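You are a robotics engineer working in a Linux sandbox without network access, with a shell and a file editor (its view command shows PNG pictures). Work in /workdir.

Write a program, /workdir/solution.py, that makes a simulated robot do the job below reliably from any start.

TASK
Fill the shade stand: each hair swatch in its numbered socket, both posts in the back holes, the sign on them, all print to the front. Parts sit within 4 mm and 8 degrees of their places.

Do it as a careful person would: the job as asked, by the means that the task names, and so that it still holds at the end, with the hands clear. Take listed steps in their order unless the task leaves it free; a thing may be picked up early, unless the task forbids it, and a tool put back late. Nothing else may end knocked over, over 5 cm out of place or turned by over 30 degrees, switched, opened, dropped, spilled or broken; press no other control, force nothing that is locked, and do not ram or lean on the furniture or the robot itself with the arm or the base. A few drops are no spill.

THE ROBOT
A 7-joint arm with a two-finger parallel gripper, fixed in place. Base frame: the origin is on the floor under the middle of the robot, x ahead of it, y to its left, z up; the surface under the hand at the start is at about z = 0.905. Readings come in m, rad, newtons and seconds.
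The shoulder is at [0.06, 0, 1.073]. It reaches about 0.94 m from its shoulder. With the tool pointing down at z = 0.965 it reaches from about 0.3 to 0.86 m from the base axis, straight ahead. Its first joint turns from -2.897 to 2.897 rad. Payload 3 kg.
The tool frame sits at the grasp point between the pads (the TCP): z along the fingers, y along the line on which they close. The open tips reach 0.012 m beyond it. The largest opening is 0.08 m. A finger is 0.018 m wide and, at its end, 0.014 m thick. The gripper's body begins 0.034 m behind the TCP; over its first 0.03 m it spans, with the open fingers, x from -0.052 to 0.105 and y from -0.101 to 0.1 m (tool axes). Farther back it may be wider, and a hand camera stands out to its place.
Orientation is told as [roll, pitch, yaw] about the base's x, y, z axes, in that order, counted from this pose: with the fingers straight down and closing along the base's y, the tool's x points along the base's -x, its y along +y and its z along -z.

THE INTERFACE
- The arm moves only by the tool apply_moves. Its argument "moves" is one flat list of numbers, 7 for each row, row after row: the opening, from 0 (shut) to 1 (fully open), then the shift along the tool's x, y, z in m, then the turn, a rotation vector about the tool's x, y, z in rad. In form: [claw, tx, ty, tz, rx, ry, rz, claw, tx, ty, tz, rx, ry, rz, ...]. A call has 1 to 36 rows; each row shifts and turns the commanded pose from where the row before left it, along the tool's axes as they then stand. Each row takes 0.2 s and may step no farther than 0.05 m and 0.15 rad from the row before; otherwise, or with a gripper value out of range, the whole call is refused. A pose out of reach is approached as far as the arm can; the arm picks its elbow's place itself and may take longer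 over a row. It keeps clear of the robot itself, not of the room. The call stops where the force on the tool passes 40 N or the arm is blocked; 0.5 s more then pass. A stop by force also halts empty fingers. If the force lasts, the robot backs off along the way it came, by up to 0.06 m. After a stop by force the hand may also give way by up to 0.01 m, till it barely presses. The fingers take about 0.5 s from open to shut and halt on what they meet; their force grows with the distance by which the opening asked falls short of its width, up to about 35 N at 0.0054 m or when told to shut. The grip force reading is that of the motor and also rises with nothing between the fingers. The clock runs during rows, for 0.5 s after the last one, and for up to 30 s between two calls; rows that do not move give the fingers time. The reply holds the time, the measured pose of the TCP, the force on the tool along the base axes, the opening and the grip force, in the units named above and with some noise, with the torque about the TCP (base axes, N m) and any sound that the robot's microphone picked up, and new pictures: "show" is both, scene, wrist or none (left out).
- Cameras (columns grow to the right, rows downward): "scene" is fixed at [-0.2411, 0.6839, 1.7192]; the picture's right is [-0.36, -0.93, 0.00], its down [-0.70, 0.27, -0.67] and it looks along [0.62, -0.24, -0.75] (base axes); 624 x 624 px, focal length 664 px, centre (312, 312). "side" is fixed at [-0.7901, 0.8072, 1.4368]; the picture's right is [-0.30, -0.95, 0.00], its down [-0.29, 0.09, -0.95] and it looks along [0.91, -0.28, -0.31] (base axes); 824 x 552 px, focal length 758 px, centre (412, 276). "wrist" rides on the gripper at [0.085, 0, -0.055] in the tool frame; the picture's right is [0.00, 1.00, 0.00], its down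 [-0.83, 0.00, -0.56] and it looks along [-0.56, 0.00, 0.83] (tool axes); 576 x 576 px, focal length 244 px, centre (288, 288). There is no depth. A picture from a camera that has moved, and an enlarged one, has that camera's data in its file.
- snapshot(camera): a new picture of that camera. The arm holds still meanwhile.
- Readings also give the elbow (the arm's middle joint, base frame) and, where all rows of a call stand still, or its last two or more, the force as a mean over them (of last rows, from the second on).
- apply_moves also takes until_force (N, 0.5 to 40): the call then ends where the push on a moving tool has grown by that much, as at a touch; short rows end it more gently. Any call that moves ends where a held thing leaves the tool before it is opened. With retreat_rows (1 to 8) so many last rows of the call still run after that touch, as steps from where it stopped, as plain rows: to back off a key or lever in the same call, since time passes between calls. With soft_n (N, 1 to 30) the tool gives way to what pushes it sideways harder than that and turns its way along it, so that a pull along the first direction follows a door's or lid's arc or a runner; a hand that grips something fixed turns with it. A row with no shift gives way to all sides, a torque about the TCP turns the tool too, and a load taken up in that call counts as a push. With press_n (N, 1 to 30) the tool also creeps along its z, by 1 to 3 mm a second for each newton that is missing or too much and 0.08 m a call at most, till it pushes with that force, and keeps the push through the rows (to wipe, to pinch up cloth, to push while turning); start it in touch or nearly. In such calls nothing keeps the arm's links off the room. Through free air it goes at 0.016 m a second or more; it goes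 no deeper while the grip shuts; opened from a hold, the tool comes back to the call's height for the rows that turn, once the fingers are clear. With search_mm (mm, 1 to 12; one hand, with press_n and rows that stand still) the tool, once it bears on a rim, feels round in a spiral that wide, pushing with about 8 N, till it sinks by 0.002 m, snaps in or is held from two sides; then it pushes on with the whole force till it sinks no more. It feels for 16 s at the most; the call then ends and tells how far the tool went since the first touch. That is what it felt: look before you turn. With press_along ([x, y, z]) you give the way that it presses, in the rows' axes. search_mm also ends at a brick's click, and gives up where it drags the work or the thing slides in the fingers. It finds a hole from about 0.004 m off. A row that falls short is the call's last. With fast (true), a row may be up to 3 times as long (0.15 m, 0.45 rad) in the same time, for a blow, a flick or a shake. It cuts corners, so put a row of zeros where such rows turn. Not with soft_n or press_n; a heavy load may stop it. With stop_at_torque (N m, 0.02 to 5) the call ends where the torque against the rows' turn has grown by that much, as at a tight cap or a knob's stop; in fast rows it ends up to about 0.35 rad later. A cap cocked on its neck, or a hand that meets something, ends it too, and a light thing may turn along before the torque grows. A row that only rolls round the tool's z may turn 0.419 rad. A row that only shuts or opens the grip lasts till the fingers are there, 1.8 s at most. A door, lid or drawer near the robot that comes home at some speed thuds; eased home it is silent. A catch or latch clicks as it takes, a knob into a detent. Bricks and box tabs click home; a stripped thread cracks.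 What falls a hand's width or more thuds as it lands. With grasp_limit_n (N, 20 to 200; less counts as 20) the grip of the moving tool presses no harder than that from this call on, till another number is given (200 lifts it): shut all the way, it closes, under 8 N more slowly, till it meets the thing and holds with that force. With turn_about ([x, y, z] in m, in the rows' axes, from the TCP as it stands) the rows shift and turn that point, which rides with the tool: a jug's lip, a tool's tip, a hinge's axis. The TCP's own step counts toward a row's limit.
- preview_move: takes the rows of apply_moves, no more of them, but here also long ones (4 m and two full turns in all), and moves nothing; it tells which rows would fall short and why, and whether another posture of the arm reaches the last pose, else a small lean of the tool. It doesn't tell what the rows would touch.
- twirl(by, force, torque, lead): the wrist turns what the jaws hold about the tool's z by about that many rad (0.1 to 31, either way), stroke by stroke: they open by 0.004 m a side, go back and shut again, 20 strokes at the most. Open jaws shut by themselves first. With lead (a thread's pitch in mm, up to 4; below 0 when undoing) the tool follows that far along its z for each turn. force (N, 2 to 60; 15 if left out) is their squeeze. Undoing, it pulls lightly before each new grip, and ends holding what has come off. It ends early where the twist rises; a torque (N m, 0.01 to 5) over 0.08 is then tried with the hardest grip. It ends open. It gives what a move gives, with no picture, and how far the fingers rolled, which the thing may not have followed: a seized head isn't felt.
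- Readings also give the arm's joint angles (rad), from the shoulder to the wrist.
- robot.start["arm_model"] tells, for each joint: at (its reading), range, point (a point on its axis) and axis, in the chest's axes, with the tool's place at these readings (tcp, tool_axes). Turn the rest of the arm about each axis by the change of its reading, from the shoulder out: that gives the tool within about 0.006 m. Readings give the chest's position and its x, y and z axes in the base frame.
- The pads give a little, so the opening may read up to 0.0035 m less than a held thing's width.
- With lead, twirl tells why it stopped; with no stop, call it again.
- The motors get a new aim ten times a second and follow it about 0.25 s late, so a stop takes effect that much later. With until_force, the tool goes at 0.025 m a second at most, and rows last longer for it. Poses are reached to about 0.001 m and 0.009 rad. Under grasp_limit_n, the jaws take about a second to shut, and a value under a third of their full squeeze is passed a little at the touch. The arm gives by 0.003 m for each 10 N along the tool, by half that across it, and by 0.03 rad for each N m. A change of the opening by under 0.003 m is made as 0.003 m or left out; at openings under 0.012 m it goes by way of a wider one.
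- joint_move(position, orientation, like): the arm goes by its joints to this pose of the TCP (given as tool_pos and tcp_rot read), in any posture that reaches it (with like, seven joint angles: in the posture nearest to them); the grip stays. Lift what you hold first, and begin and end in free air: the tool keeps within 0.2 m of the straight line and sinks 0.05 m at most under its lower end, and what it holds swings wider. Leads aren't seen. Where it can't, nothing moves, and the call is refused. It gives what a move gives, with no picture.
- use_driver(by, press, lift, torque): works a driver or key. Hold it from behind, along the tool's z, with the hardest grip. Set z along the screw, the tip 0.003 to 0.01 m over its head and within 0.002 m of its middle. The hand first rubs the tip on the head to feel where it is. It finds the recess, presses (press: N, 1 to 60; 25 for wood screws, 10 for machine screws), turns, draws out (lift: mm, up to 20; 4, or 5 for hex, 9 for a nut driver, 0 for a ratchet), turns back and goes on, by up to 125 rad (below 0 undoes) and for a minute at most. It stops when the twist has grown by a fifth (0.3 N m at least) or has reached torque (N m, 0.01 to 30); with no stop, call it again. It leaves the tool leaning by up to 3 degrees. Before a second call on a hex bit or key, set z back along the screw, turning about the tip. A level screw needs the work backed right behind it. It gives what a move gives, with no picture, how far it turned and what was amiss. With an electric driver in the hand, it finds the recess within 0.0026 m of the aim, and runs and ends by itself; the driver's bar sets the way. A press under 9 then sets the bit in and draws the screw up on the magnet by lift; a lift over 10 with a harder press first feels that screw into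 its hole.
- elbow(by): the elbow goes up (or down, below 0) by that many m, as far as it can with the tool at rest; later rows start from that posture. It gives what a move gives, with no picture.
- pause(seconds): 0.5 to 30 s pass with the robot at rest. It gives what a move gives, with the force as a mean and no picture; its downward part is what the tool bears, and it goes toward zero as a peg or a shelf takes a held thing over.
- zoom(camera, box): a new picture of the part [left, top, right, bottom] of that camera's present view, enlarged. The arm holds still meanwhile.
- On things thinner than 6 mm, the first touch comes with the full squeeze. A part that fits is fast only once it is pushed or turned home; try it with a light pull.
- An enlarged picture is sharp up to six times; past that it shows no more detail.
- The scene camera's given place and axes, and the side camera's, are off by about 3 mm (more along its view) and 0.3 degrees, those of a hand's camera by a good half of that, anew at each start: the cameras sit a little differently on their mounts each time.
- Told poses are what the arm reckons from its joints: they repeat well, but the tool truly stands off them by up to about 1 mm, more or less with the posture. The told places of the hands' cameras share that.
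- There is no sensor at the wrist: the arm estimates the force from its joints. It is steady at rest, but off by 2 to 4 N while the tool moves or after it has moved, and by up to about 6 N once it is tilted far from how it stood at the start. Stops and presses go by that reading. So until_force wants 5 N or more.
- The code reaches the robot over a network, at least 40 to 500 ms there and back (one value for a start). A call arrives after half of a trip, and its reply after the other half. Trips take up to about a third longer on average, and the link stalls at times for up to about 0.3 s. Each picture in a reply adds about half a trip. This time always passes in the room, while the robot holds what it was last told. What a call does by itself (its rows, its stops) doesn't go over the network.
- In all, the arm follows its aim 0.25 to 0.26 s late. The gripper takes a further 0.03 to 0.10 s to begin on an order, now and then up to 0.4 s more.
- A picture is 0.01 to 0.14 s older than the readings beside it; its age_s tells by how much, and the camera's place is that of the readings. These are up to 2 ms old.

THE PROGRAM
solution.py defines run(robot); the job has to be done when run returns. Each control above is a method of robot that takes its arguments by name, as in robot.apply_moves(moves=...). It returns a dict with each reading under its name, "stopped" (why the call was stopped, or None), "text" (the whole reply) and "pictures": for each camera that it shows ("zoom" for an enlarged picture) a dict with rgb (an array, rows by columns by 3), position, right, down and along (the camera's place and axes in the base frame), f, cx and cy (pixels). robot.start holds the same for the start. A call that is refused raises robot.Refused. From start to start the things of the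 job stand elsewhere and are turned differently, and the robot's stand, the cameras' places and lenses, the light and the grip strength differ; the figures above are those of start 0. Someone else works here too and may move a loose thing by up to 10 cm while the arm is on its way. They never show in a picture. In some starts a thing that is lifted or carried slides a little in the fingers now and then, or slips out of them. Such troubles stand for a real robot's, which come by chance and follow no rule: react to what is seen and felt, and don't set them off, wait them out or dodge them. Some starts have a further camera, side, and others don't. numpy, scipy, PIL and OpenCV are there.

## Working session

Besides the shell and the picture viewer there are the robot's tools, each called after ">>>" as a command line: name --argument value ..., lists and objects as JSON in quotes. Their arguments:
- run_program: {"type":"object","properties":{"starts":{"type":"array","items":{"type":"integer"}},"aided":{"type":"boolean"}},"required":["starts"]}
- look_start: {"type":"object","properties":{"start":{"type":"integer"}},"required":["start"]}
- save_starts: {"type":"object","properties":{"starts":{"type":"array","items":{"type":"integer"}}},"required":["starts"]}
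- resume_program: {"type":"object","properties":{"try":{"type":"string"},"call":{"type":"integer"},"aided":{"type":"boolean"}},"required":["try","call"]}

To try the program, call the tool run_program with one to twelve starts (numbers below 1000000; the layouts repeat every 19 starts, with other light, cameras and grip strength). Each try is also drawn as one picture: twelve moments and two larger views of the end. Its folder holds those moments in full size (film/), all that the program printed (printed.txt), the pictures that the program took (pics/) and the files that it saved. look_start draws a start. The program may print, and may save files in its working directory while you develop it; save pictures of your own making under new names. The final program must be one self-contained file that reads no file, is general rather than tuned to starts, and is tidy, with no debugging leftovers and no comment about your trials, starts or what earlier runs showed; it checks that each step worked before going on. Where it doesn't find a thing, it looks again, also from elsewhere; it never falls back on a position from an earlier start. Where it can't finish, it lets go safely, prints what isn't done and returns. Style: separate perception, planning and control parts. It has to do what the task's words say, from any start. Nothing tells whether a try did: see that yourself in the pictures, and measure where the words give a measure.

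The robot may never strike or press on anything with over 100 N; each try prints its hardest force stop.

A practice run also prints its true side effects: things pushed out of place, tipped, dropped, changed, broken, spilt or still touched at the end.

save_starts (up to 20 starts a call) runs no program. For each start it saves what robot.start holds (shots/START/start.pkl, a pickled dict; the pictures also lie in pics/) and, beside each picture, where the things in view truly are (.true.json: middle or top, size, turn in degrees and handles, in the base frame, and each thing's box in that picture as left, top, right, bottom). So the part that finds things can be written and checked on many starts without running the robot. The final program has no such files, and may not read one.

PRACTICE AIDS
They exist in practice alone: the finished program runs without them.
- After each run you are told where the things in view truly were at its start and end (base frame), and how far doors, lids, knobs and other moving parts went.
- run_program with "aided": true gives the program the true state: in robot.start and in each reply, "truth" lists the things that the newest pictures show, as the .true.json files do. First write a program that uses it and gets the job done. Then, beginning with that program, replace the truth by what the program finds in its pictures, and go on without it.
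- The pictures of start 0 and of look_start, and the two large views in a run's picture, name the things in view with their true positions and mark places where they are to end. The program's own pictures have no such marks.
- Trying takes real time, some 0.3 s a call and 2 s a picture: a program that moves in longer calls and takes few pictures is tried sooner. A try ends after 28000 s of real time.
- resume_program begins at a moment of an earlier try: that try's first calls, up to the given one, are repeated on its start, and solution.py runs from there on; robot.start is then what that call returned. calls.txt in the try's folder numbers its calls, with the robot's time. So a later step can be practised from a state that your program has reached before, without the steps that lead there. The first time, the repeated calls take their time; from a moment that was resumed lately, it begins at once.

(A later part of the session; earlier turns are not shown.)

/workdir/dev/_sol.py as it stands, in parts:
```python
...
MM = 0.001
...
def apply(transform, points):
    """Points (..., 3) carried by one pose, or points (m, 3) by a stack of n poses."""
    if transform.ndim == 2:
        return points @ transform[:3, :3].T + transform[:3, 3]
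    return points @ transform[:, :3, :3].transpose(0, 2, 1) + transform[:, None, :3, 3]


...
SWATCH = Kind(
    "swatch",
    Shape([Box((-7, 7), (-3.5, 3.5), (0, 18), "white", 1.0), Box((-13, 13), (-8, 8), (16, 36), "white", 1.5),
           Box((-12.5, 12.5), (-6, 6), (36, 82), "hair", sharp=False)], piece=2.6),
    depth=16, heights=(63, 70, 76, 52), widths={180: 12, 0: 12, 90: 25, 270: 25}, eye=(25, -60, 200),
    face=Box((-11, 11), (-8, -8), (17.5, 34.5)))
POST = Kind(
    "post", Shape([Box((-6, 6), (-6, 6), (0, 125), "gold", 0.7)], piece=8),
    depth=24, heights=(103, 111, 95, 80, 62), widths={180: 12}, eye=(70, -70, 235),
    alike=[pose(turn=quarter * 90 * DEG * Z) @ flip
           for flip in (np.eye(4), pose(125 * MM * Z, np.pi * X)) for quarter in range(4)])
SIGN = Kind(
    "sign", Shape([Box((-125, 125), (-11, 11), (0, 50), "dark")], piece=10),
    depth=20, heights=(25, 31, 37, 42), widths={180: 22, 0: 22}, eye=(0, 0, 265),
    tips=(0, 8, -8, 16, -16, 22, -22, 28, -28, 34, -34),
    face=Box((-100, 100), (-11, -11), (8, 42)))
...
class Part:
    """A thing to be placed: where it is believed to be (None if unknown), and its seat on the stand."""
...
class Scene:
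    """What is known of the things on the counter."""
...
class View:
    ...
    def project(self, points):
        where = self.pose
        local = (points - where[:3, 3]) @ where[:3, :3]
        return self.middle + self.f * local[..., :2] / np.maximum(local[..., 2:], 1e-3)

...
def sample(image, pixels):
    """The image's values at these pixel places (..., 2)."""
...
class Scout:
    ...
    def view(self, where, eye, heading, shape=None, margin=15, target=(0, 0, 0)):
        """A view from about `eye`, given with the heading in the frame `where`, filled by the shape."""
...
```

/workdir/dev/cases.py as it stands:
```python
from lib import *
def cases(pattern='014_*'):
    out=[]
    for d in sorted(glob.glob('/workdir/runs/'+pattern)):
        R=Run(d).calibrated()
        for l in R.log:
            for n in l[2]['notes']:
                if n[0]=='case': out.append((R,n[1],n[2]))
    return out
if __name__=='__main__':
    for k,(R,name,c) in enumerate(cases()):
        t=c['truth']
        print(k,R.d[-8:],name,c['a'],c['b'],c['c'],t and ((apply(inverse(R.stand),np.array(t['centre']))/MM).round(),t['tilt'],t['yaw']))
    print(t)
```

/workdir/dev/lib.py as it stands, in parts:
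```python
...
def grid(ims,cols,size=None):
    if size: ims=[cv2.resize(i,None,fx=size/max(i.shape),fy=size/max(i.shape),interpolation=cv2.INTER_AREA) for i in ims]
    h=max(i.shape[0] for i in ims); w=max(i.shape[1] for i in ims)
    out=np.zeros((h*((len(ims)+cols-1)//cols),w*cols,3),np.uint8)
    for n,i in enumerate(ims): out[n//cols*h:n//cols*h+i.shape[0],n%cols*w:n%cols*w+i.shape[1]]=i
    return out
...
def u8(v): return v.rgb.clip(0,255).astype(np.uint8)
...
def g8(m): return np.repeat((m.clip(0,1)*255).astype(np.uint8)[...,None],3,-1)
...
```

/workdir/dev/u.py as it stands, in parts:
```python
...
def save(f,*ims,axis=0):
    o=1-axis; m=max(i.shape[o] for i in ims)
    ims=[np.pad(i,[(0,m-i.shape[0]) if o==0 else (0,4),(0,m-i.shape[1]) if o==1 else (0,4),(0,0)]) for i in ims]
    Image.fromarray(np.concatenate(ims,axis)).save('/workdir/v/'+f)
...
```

View /workdir/v/a.png

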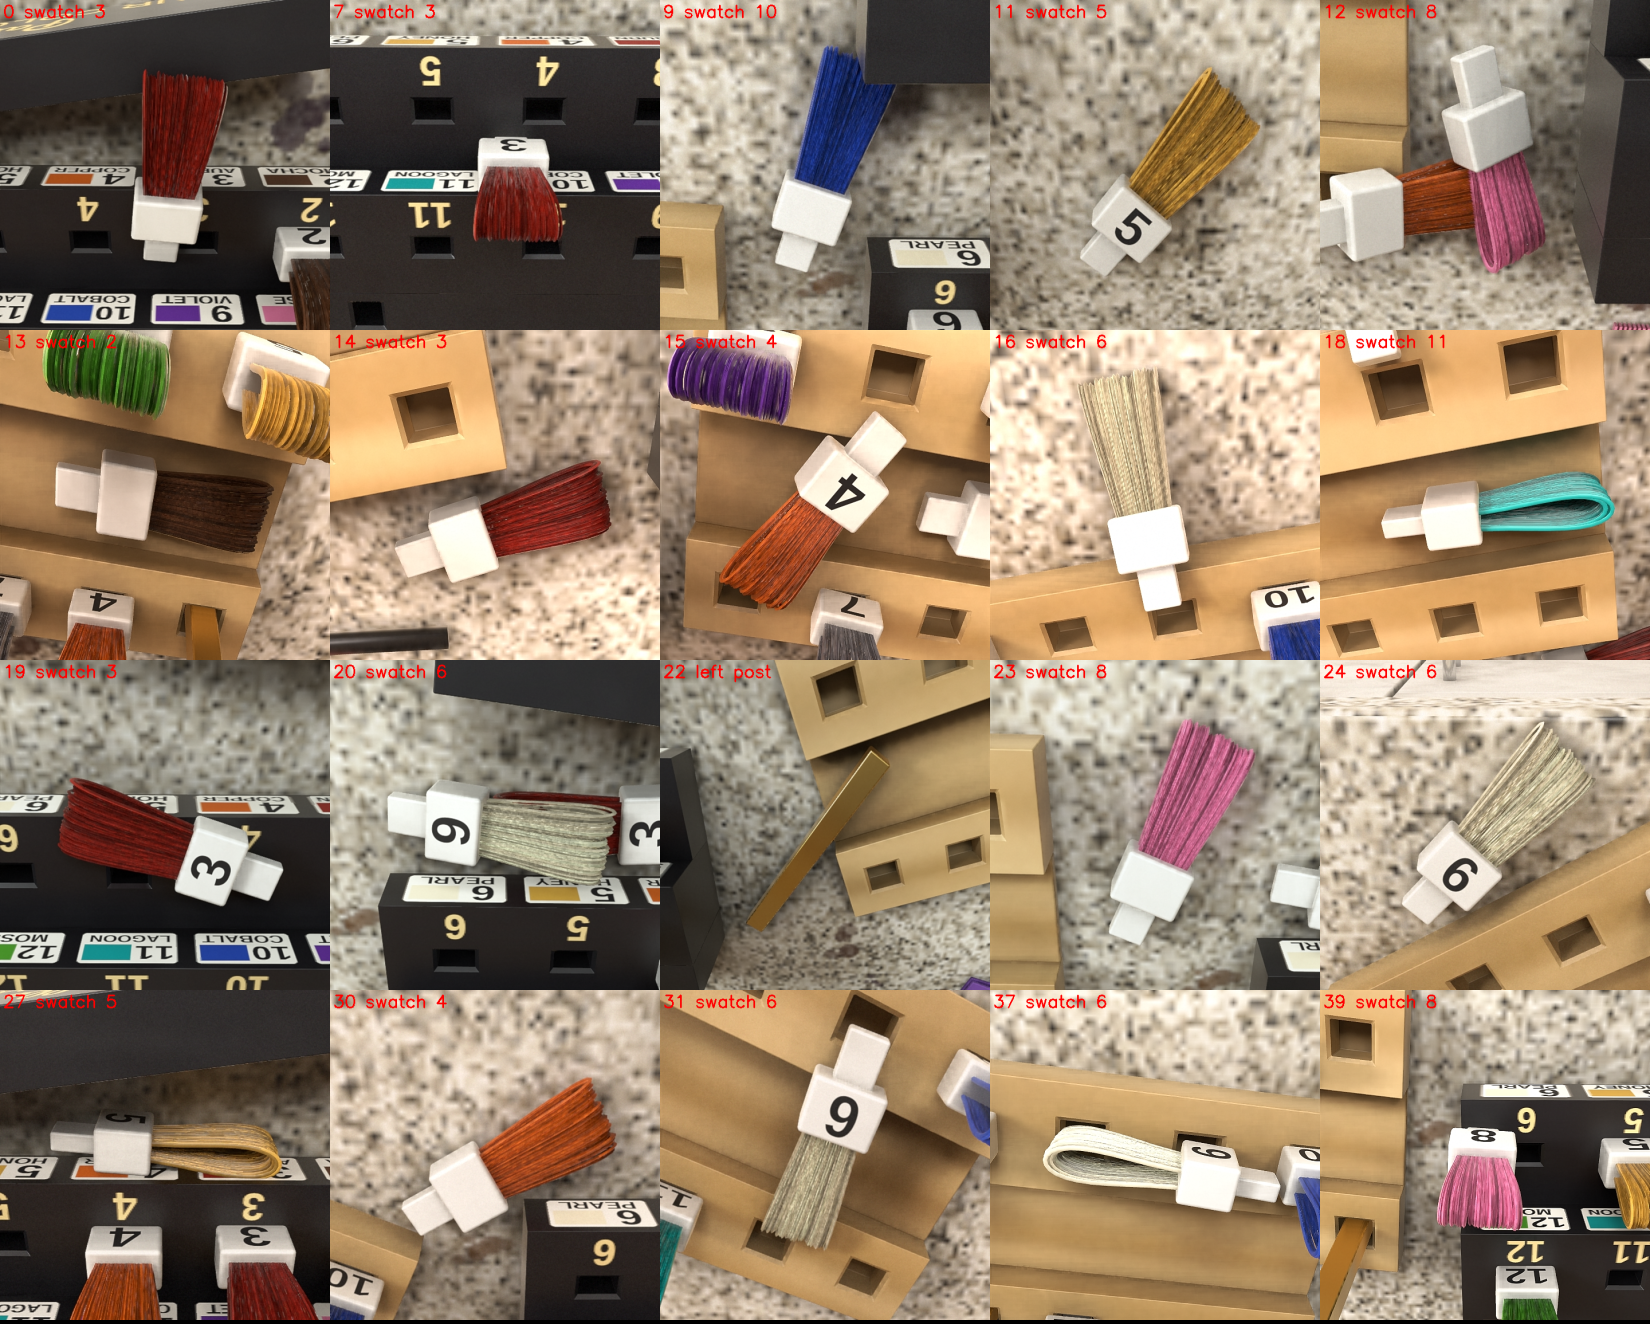

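```bash
cd /workdir/dev && cat > c2.py <<'EOF'
from cases import *
C=cases(); ims=[]
for k in map(int,sys.argv[1:]):
    R,name,c=C[k]; sh=[i for i in R.shots if c['a']<=i<c['b']]
    for i in (sh+[None]*5)[:5]:
        if i is None: ims.append(np.zeros((576,576,3),np.uint8)); continue
        v=R.view(i); im=u8(v); p=v.project(np.array(c['truth']['centre'])); cv2.circle(im,tuple(int(x) for x in p),70,(255,0,0),1)
        cv2.putText(im,f'{k} {name} f{v.f:.0f}',(5,30),0,1,(255,0,0),2); ims.append(im)
save("a.png",grid(ims,5,380))
EOF
python c2.py 24 27 16 22
```

```text
(no output)
```

View /workdir/v/a.png

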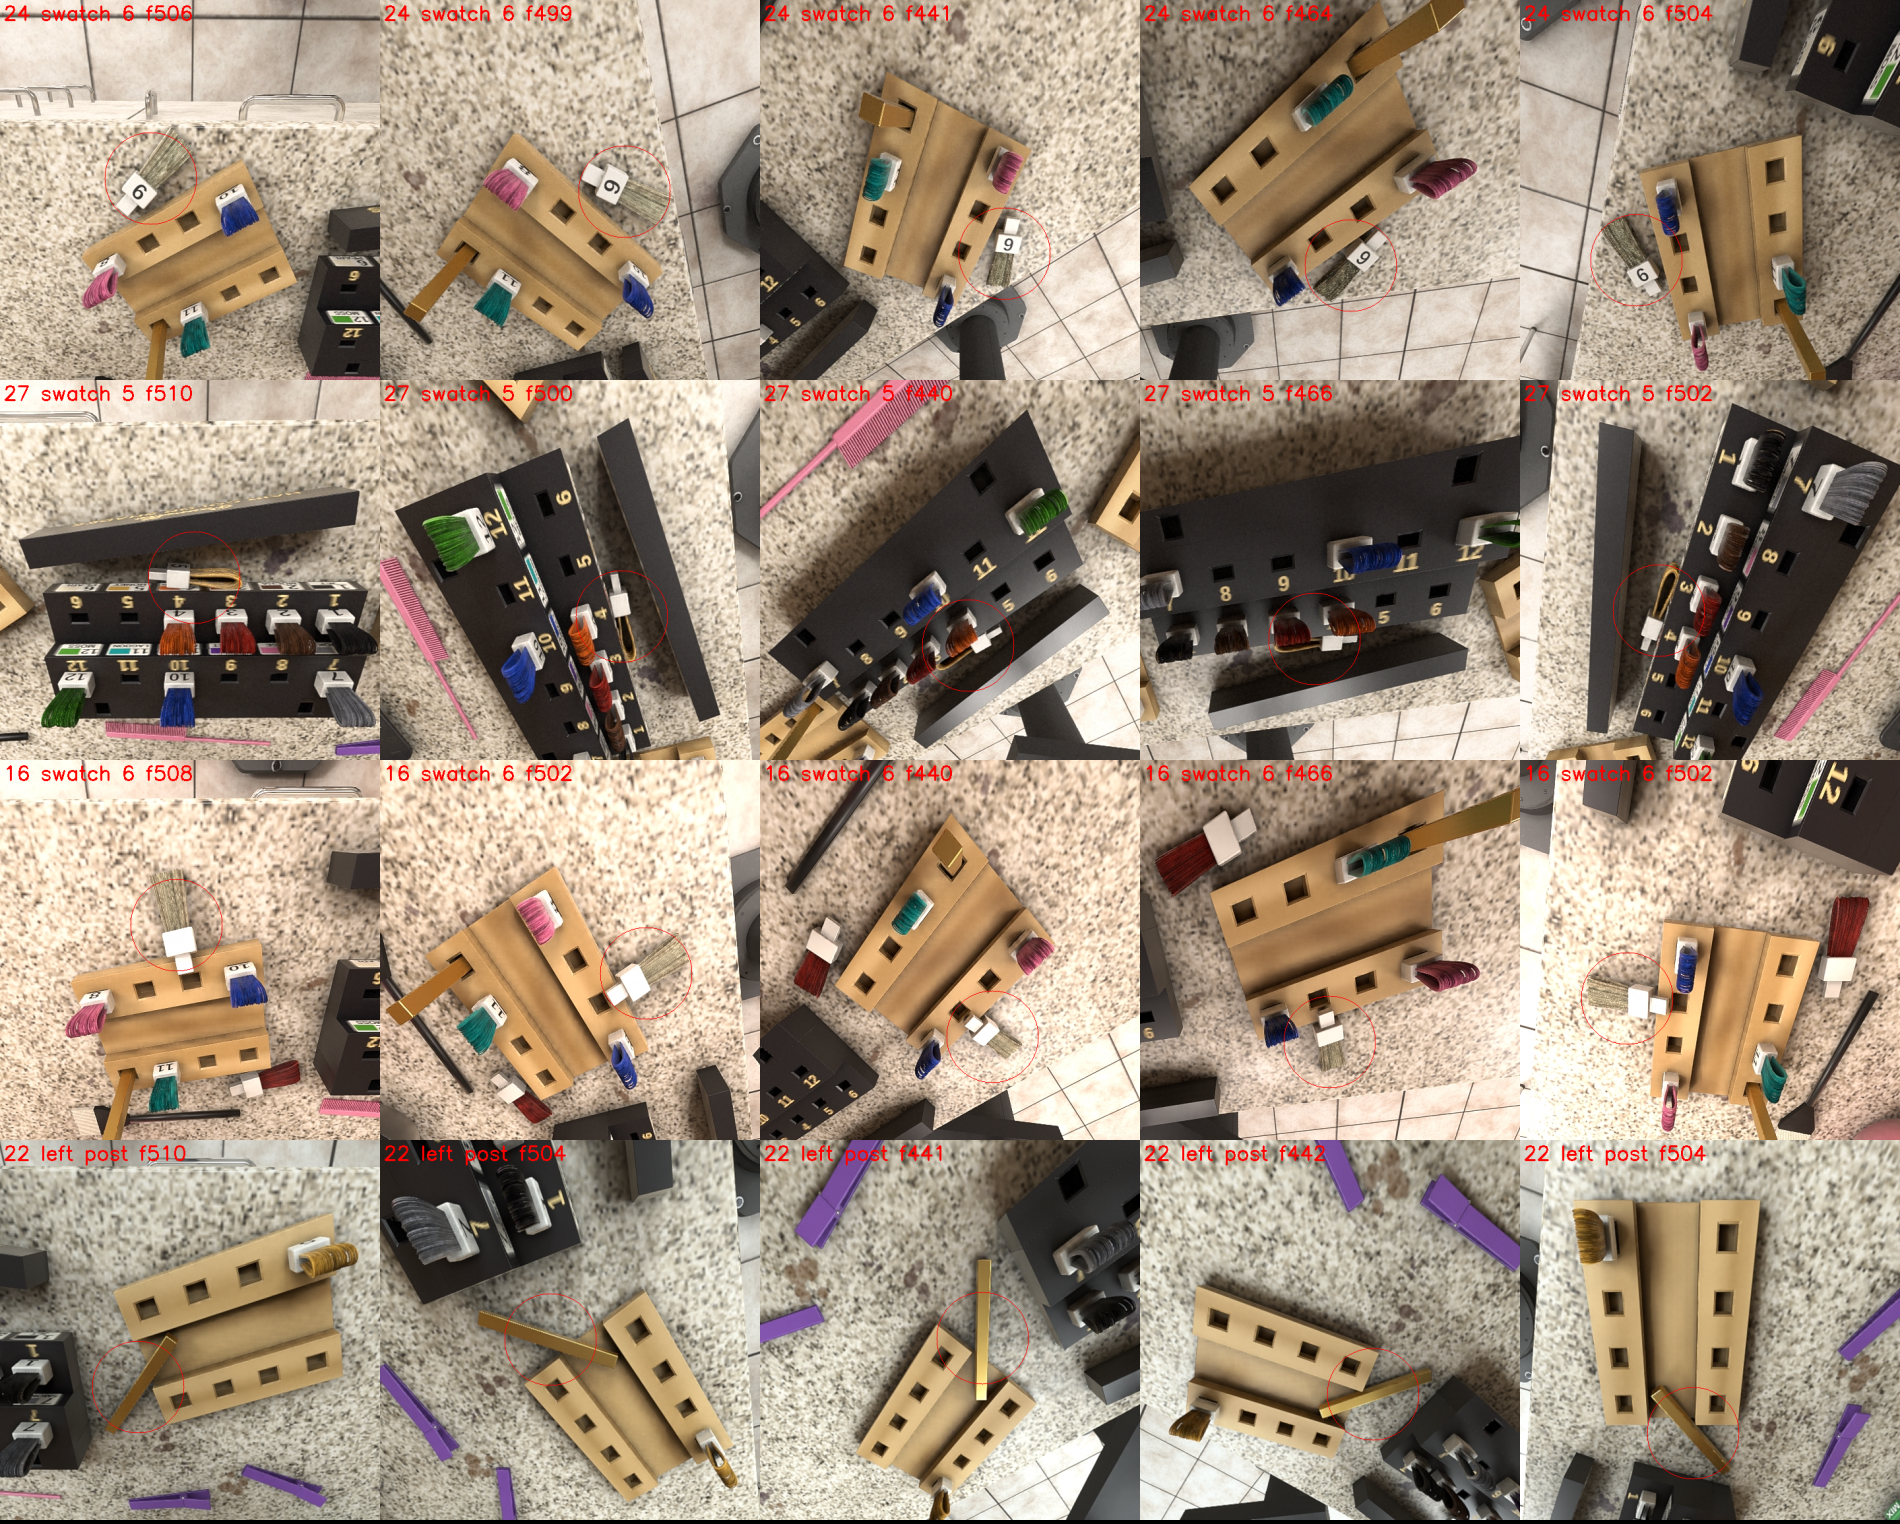

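```bash
cd /workdir/dev && cat >> cases.py <<'EOF'
KINDS={'swatch':SWATCH,'post':POST,'sign':SIGN}
def last_confirm(R,a):
    for i in range(a,0,-1):
        for n in R.log[i][2]['notes']:
            if n[0]=='fit' and n[1]=='match' and 'confirm' in R.log[i-1][2]['who'] and 'bring' in R.log[i-1][2]['who']:
                return R.view(i-1),n[2][1]
def case_scene(R,name,c):
    sc=Scene(); sc.stand=R.stand; sc.holders=c['holders']; sc.surveyed=True
    for n,k,p,s in c['parts']:
        q=Part(KINDS[k],p); q.name=n; q.seat=s; sc.parts.append(q)
        if n==name: part=q
    part.last_seen=c['last']
    return sc,part
def wide(R,c): return [R.view(i) for i in R.shots if c['a']<=i<c['b'] and 'look_around' in R.log[i][2]['who']]
def close(R,c): return [R.view(i) for i in R.shots if c['b']<=i<c['c']]
EOF
cat > c3.py <<'EOF'
from cases import *
from scipy.ndimage import gaussian_filter
def px(view,at): return view.f/np.linalg.norm(view.eye-at)*MM
def looks(view,at):
    k=px(view,at)
    smooth=cv2.GaussianBlur(view.rgb,(0,0),1.0*k)
    g=np.log(cv2.GaussianBlur(view.rgb.mean(-1),(0,0),0.5*k)+10)
    rough=np.abs(g-cv2.GaussianBlur(g,(0,0),1.2*k))
    rough=cv2.GaussianBlur(rough,(0,0),1.5*k)
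    return smooth,rough
def bins(rgb):
    l=np.log(rgb+8); 
    f=np.stack([l.mean(-1)/0.15-13,np.arcsinh((l[...,0]-l[...,1])/0.2)/0.14+20,np.arcsinh((l[...,1]-l[...,2])/0.2)/0.14+20],-1)
    return np.ravel_multi_index(tuple(np.moveaxis(f.astype(int),-1,0)),(26,44,44),mode='clip')
def hist(b,s): return gaussian_filter(np.bincount(b.ravel(),minlength=26*44*44).reshape(26,44,44)/b.size,s).ravel()
C=cases(); ims=[]
for k in map(int,sys.argv[1:]):
    R,name,c=C[k]; sc,part=case_scene(R,name,c); v,where=last_confirm(R,c['a']); V=wide(R,c); at=np.array(c['truth']['centre'])
    box=part.shape.boxes[-1]; rng=np.random.default_rng(0)
    pts=box.centre+box.half*rng.uniform(-0.6,0.6,(20000,3)); pts[:,2]+=box.half[2]*0.3
    col=sample(looks(v,where[:3,3])[0],v.project(apply(where,pts)))
    col=(col*np.exp(rng.normal(0.1,0.3,(len(col),1)))+rng.exponential(6,(len(col),1))).clip(0,255)
    fg=hist(bins(col),1.0); L_=[looks(w,at) for w in V]; B=[bins(l[0]) for l in L_]; bg=hist(np.array(B),0.6)
    ratio=fg/(fg+2*bg+1e-6)
    for n in (0,2):
        w=V[n]; p=w.project(at).astype(int); a=np.clip(p-150,0,276); crop=lambda im: im[a[1]:a[1]+300,a[0]:a[0]+300]
        sm,ro=L_[n]
        ims+=[crop(u8(w)),crop(g8(ratio[B[n]])),crop(g8(1-ro/0.04))]
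save("a.png",grid(ims,6))
EOF
python c3.py 24 27 16 22 13
```

```text
(no output)
```

View /workdir/v/a.png

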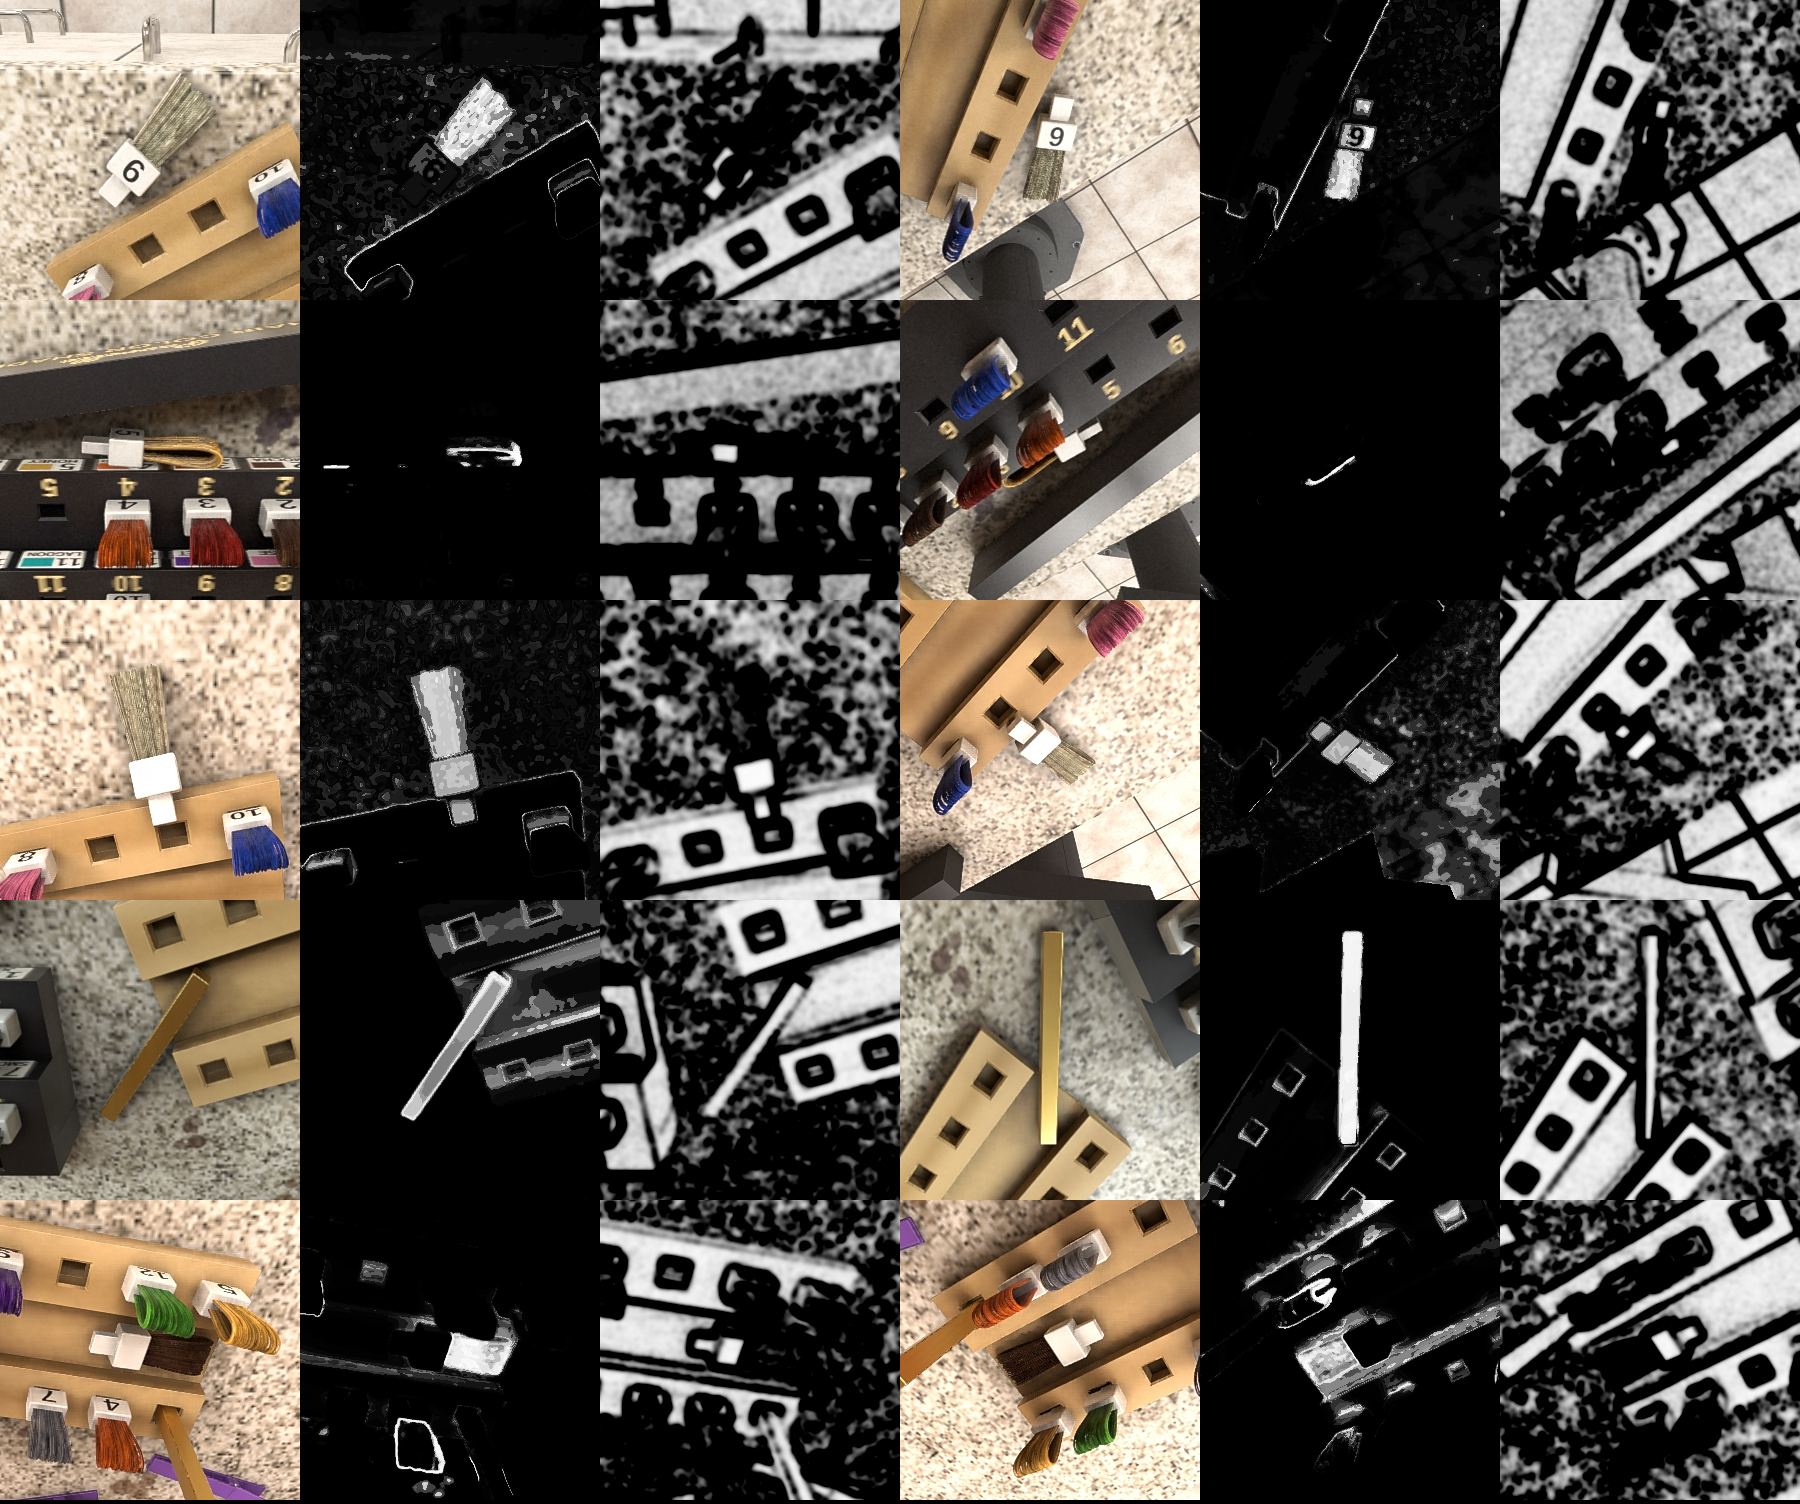

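```bash
cd /workdir/dev && cat > c4.py <<'EOF'
from cases import *
from scipy.ndimage import gaussian_filter
def smooth(view,at): return cv2.GaussianBlur(view.rgb,(0,0),1.0*view.f/np.linalg.norm(view.eye-at)*MM)
def bins(rgb):
    l=np.log(rgb+8); 
    f=np.stack([l.mean(-1)/0.15-13,np.arcsinh((l[...,0]-l[...,1])/0.1)/0.14+25,np.arcsinh((l[...,1]-l[...,2])/0.1)/0.14+25],-1)
    return np.ravel_multi_index(tuple(np.moveaxis(f.astype(int),-1,0)),(26,54,54),mode='clip')
def hist(b,s): return gaussian_filter(np.bincount(b.ravel(),minlength=26*54*54).reshape(26,54,54)/b.size,s).ravel()
C=cases(); ims=[]
for k in map(int,sys.argv[1:]):
    R,name,c=C[k]; sc,part=case_scene(R,name,c); v,where=last_confirm(R,c['a']); V=wide(R,c); at=np.array(c['truth']['centre'])
    B=[bins(smooth(w,at)) for w in V]; bg=hist(np.array(B),0.6); ratios=[]
    for box in part.shape.boxes[1:]:
        rng=np.random.default_rng(0)
        pts=box.centre+box.half*rng.uniform(-0.6,0.6,(20000,3)); pts[:,2]+=box.half[2]*0.3
        if box.tone=='white': pts=box.centre+box.half*rng.uniform(-0.9,0.9,(20000,3)); pts[:,1]=box.low[1]
        col=sample(smooth(v,where[:3,3]),v.project(apply(where,pts)))
        if box.tone=='white': col=col[col.sum(1)>np.median(col.sum(1))]; print(k,np.median(col,0),[sample(w.rgb,w.project(at)) for w in V[:0]],np.median(V[0].rgb,(0,1)))
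        col=(col*np.exp(rng.normal(0.1 if box.tone!='white' else 0.3,0.3,(len(col),1)))+rng.exponential(6,(len(col),1))).clip(0,255)
        fg=hist(bins(col),1.0); ratios.append(fg/(fg+2*bg+1e-6))
    for n in (0,2,3):
        w=V[n]; p=w.project(at).astype(int); a=np.clip(p-150,0,276); crop=lambda im: im[a[1]:a[1]+300,a[0]:a[0]+300]
        ims+=[crop(u8(w)),crop((np.stack([ratios[1][B[n]],ratios[0][B[n]],0*B[n]],-1)*255).astype(np.uint8))]
save("a.png",grid(ims,6))
EOF
python c4.py 24 27 16 11 23
```

```text
24 [240.241 229.378 216.067] [] [197. 177. 157.]
27 [214.756 198.861 178.507] [] [170. 153. 135.]
16 [254.281 251.736 235.445] [] [215. 183. 157.]
11 [198.843 188.104 170.367] [] [183. 171. 153.]
23 [247.787 246.614 235.797] [] [162. 152. 131.]
```

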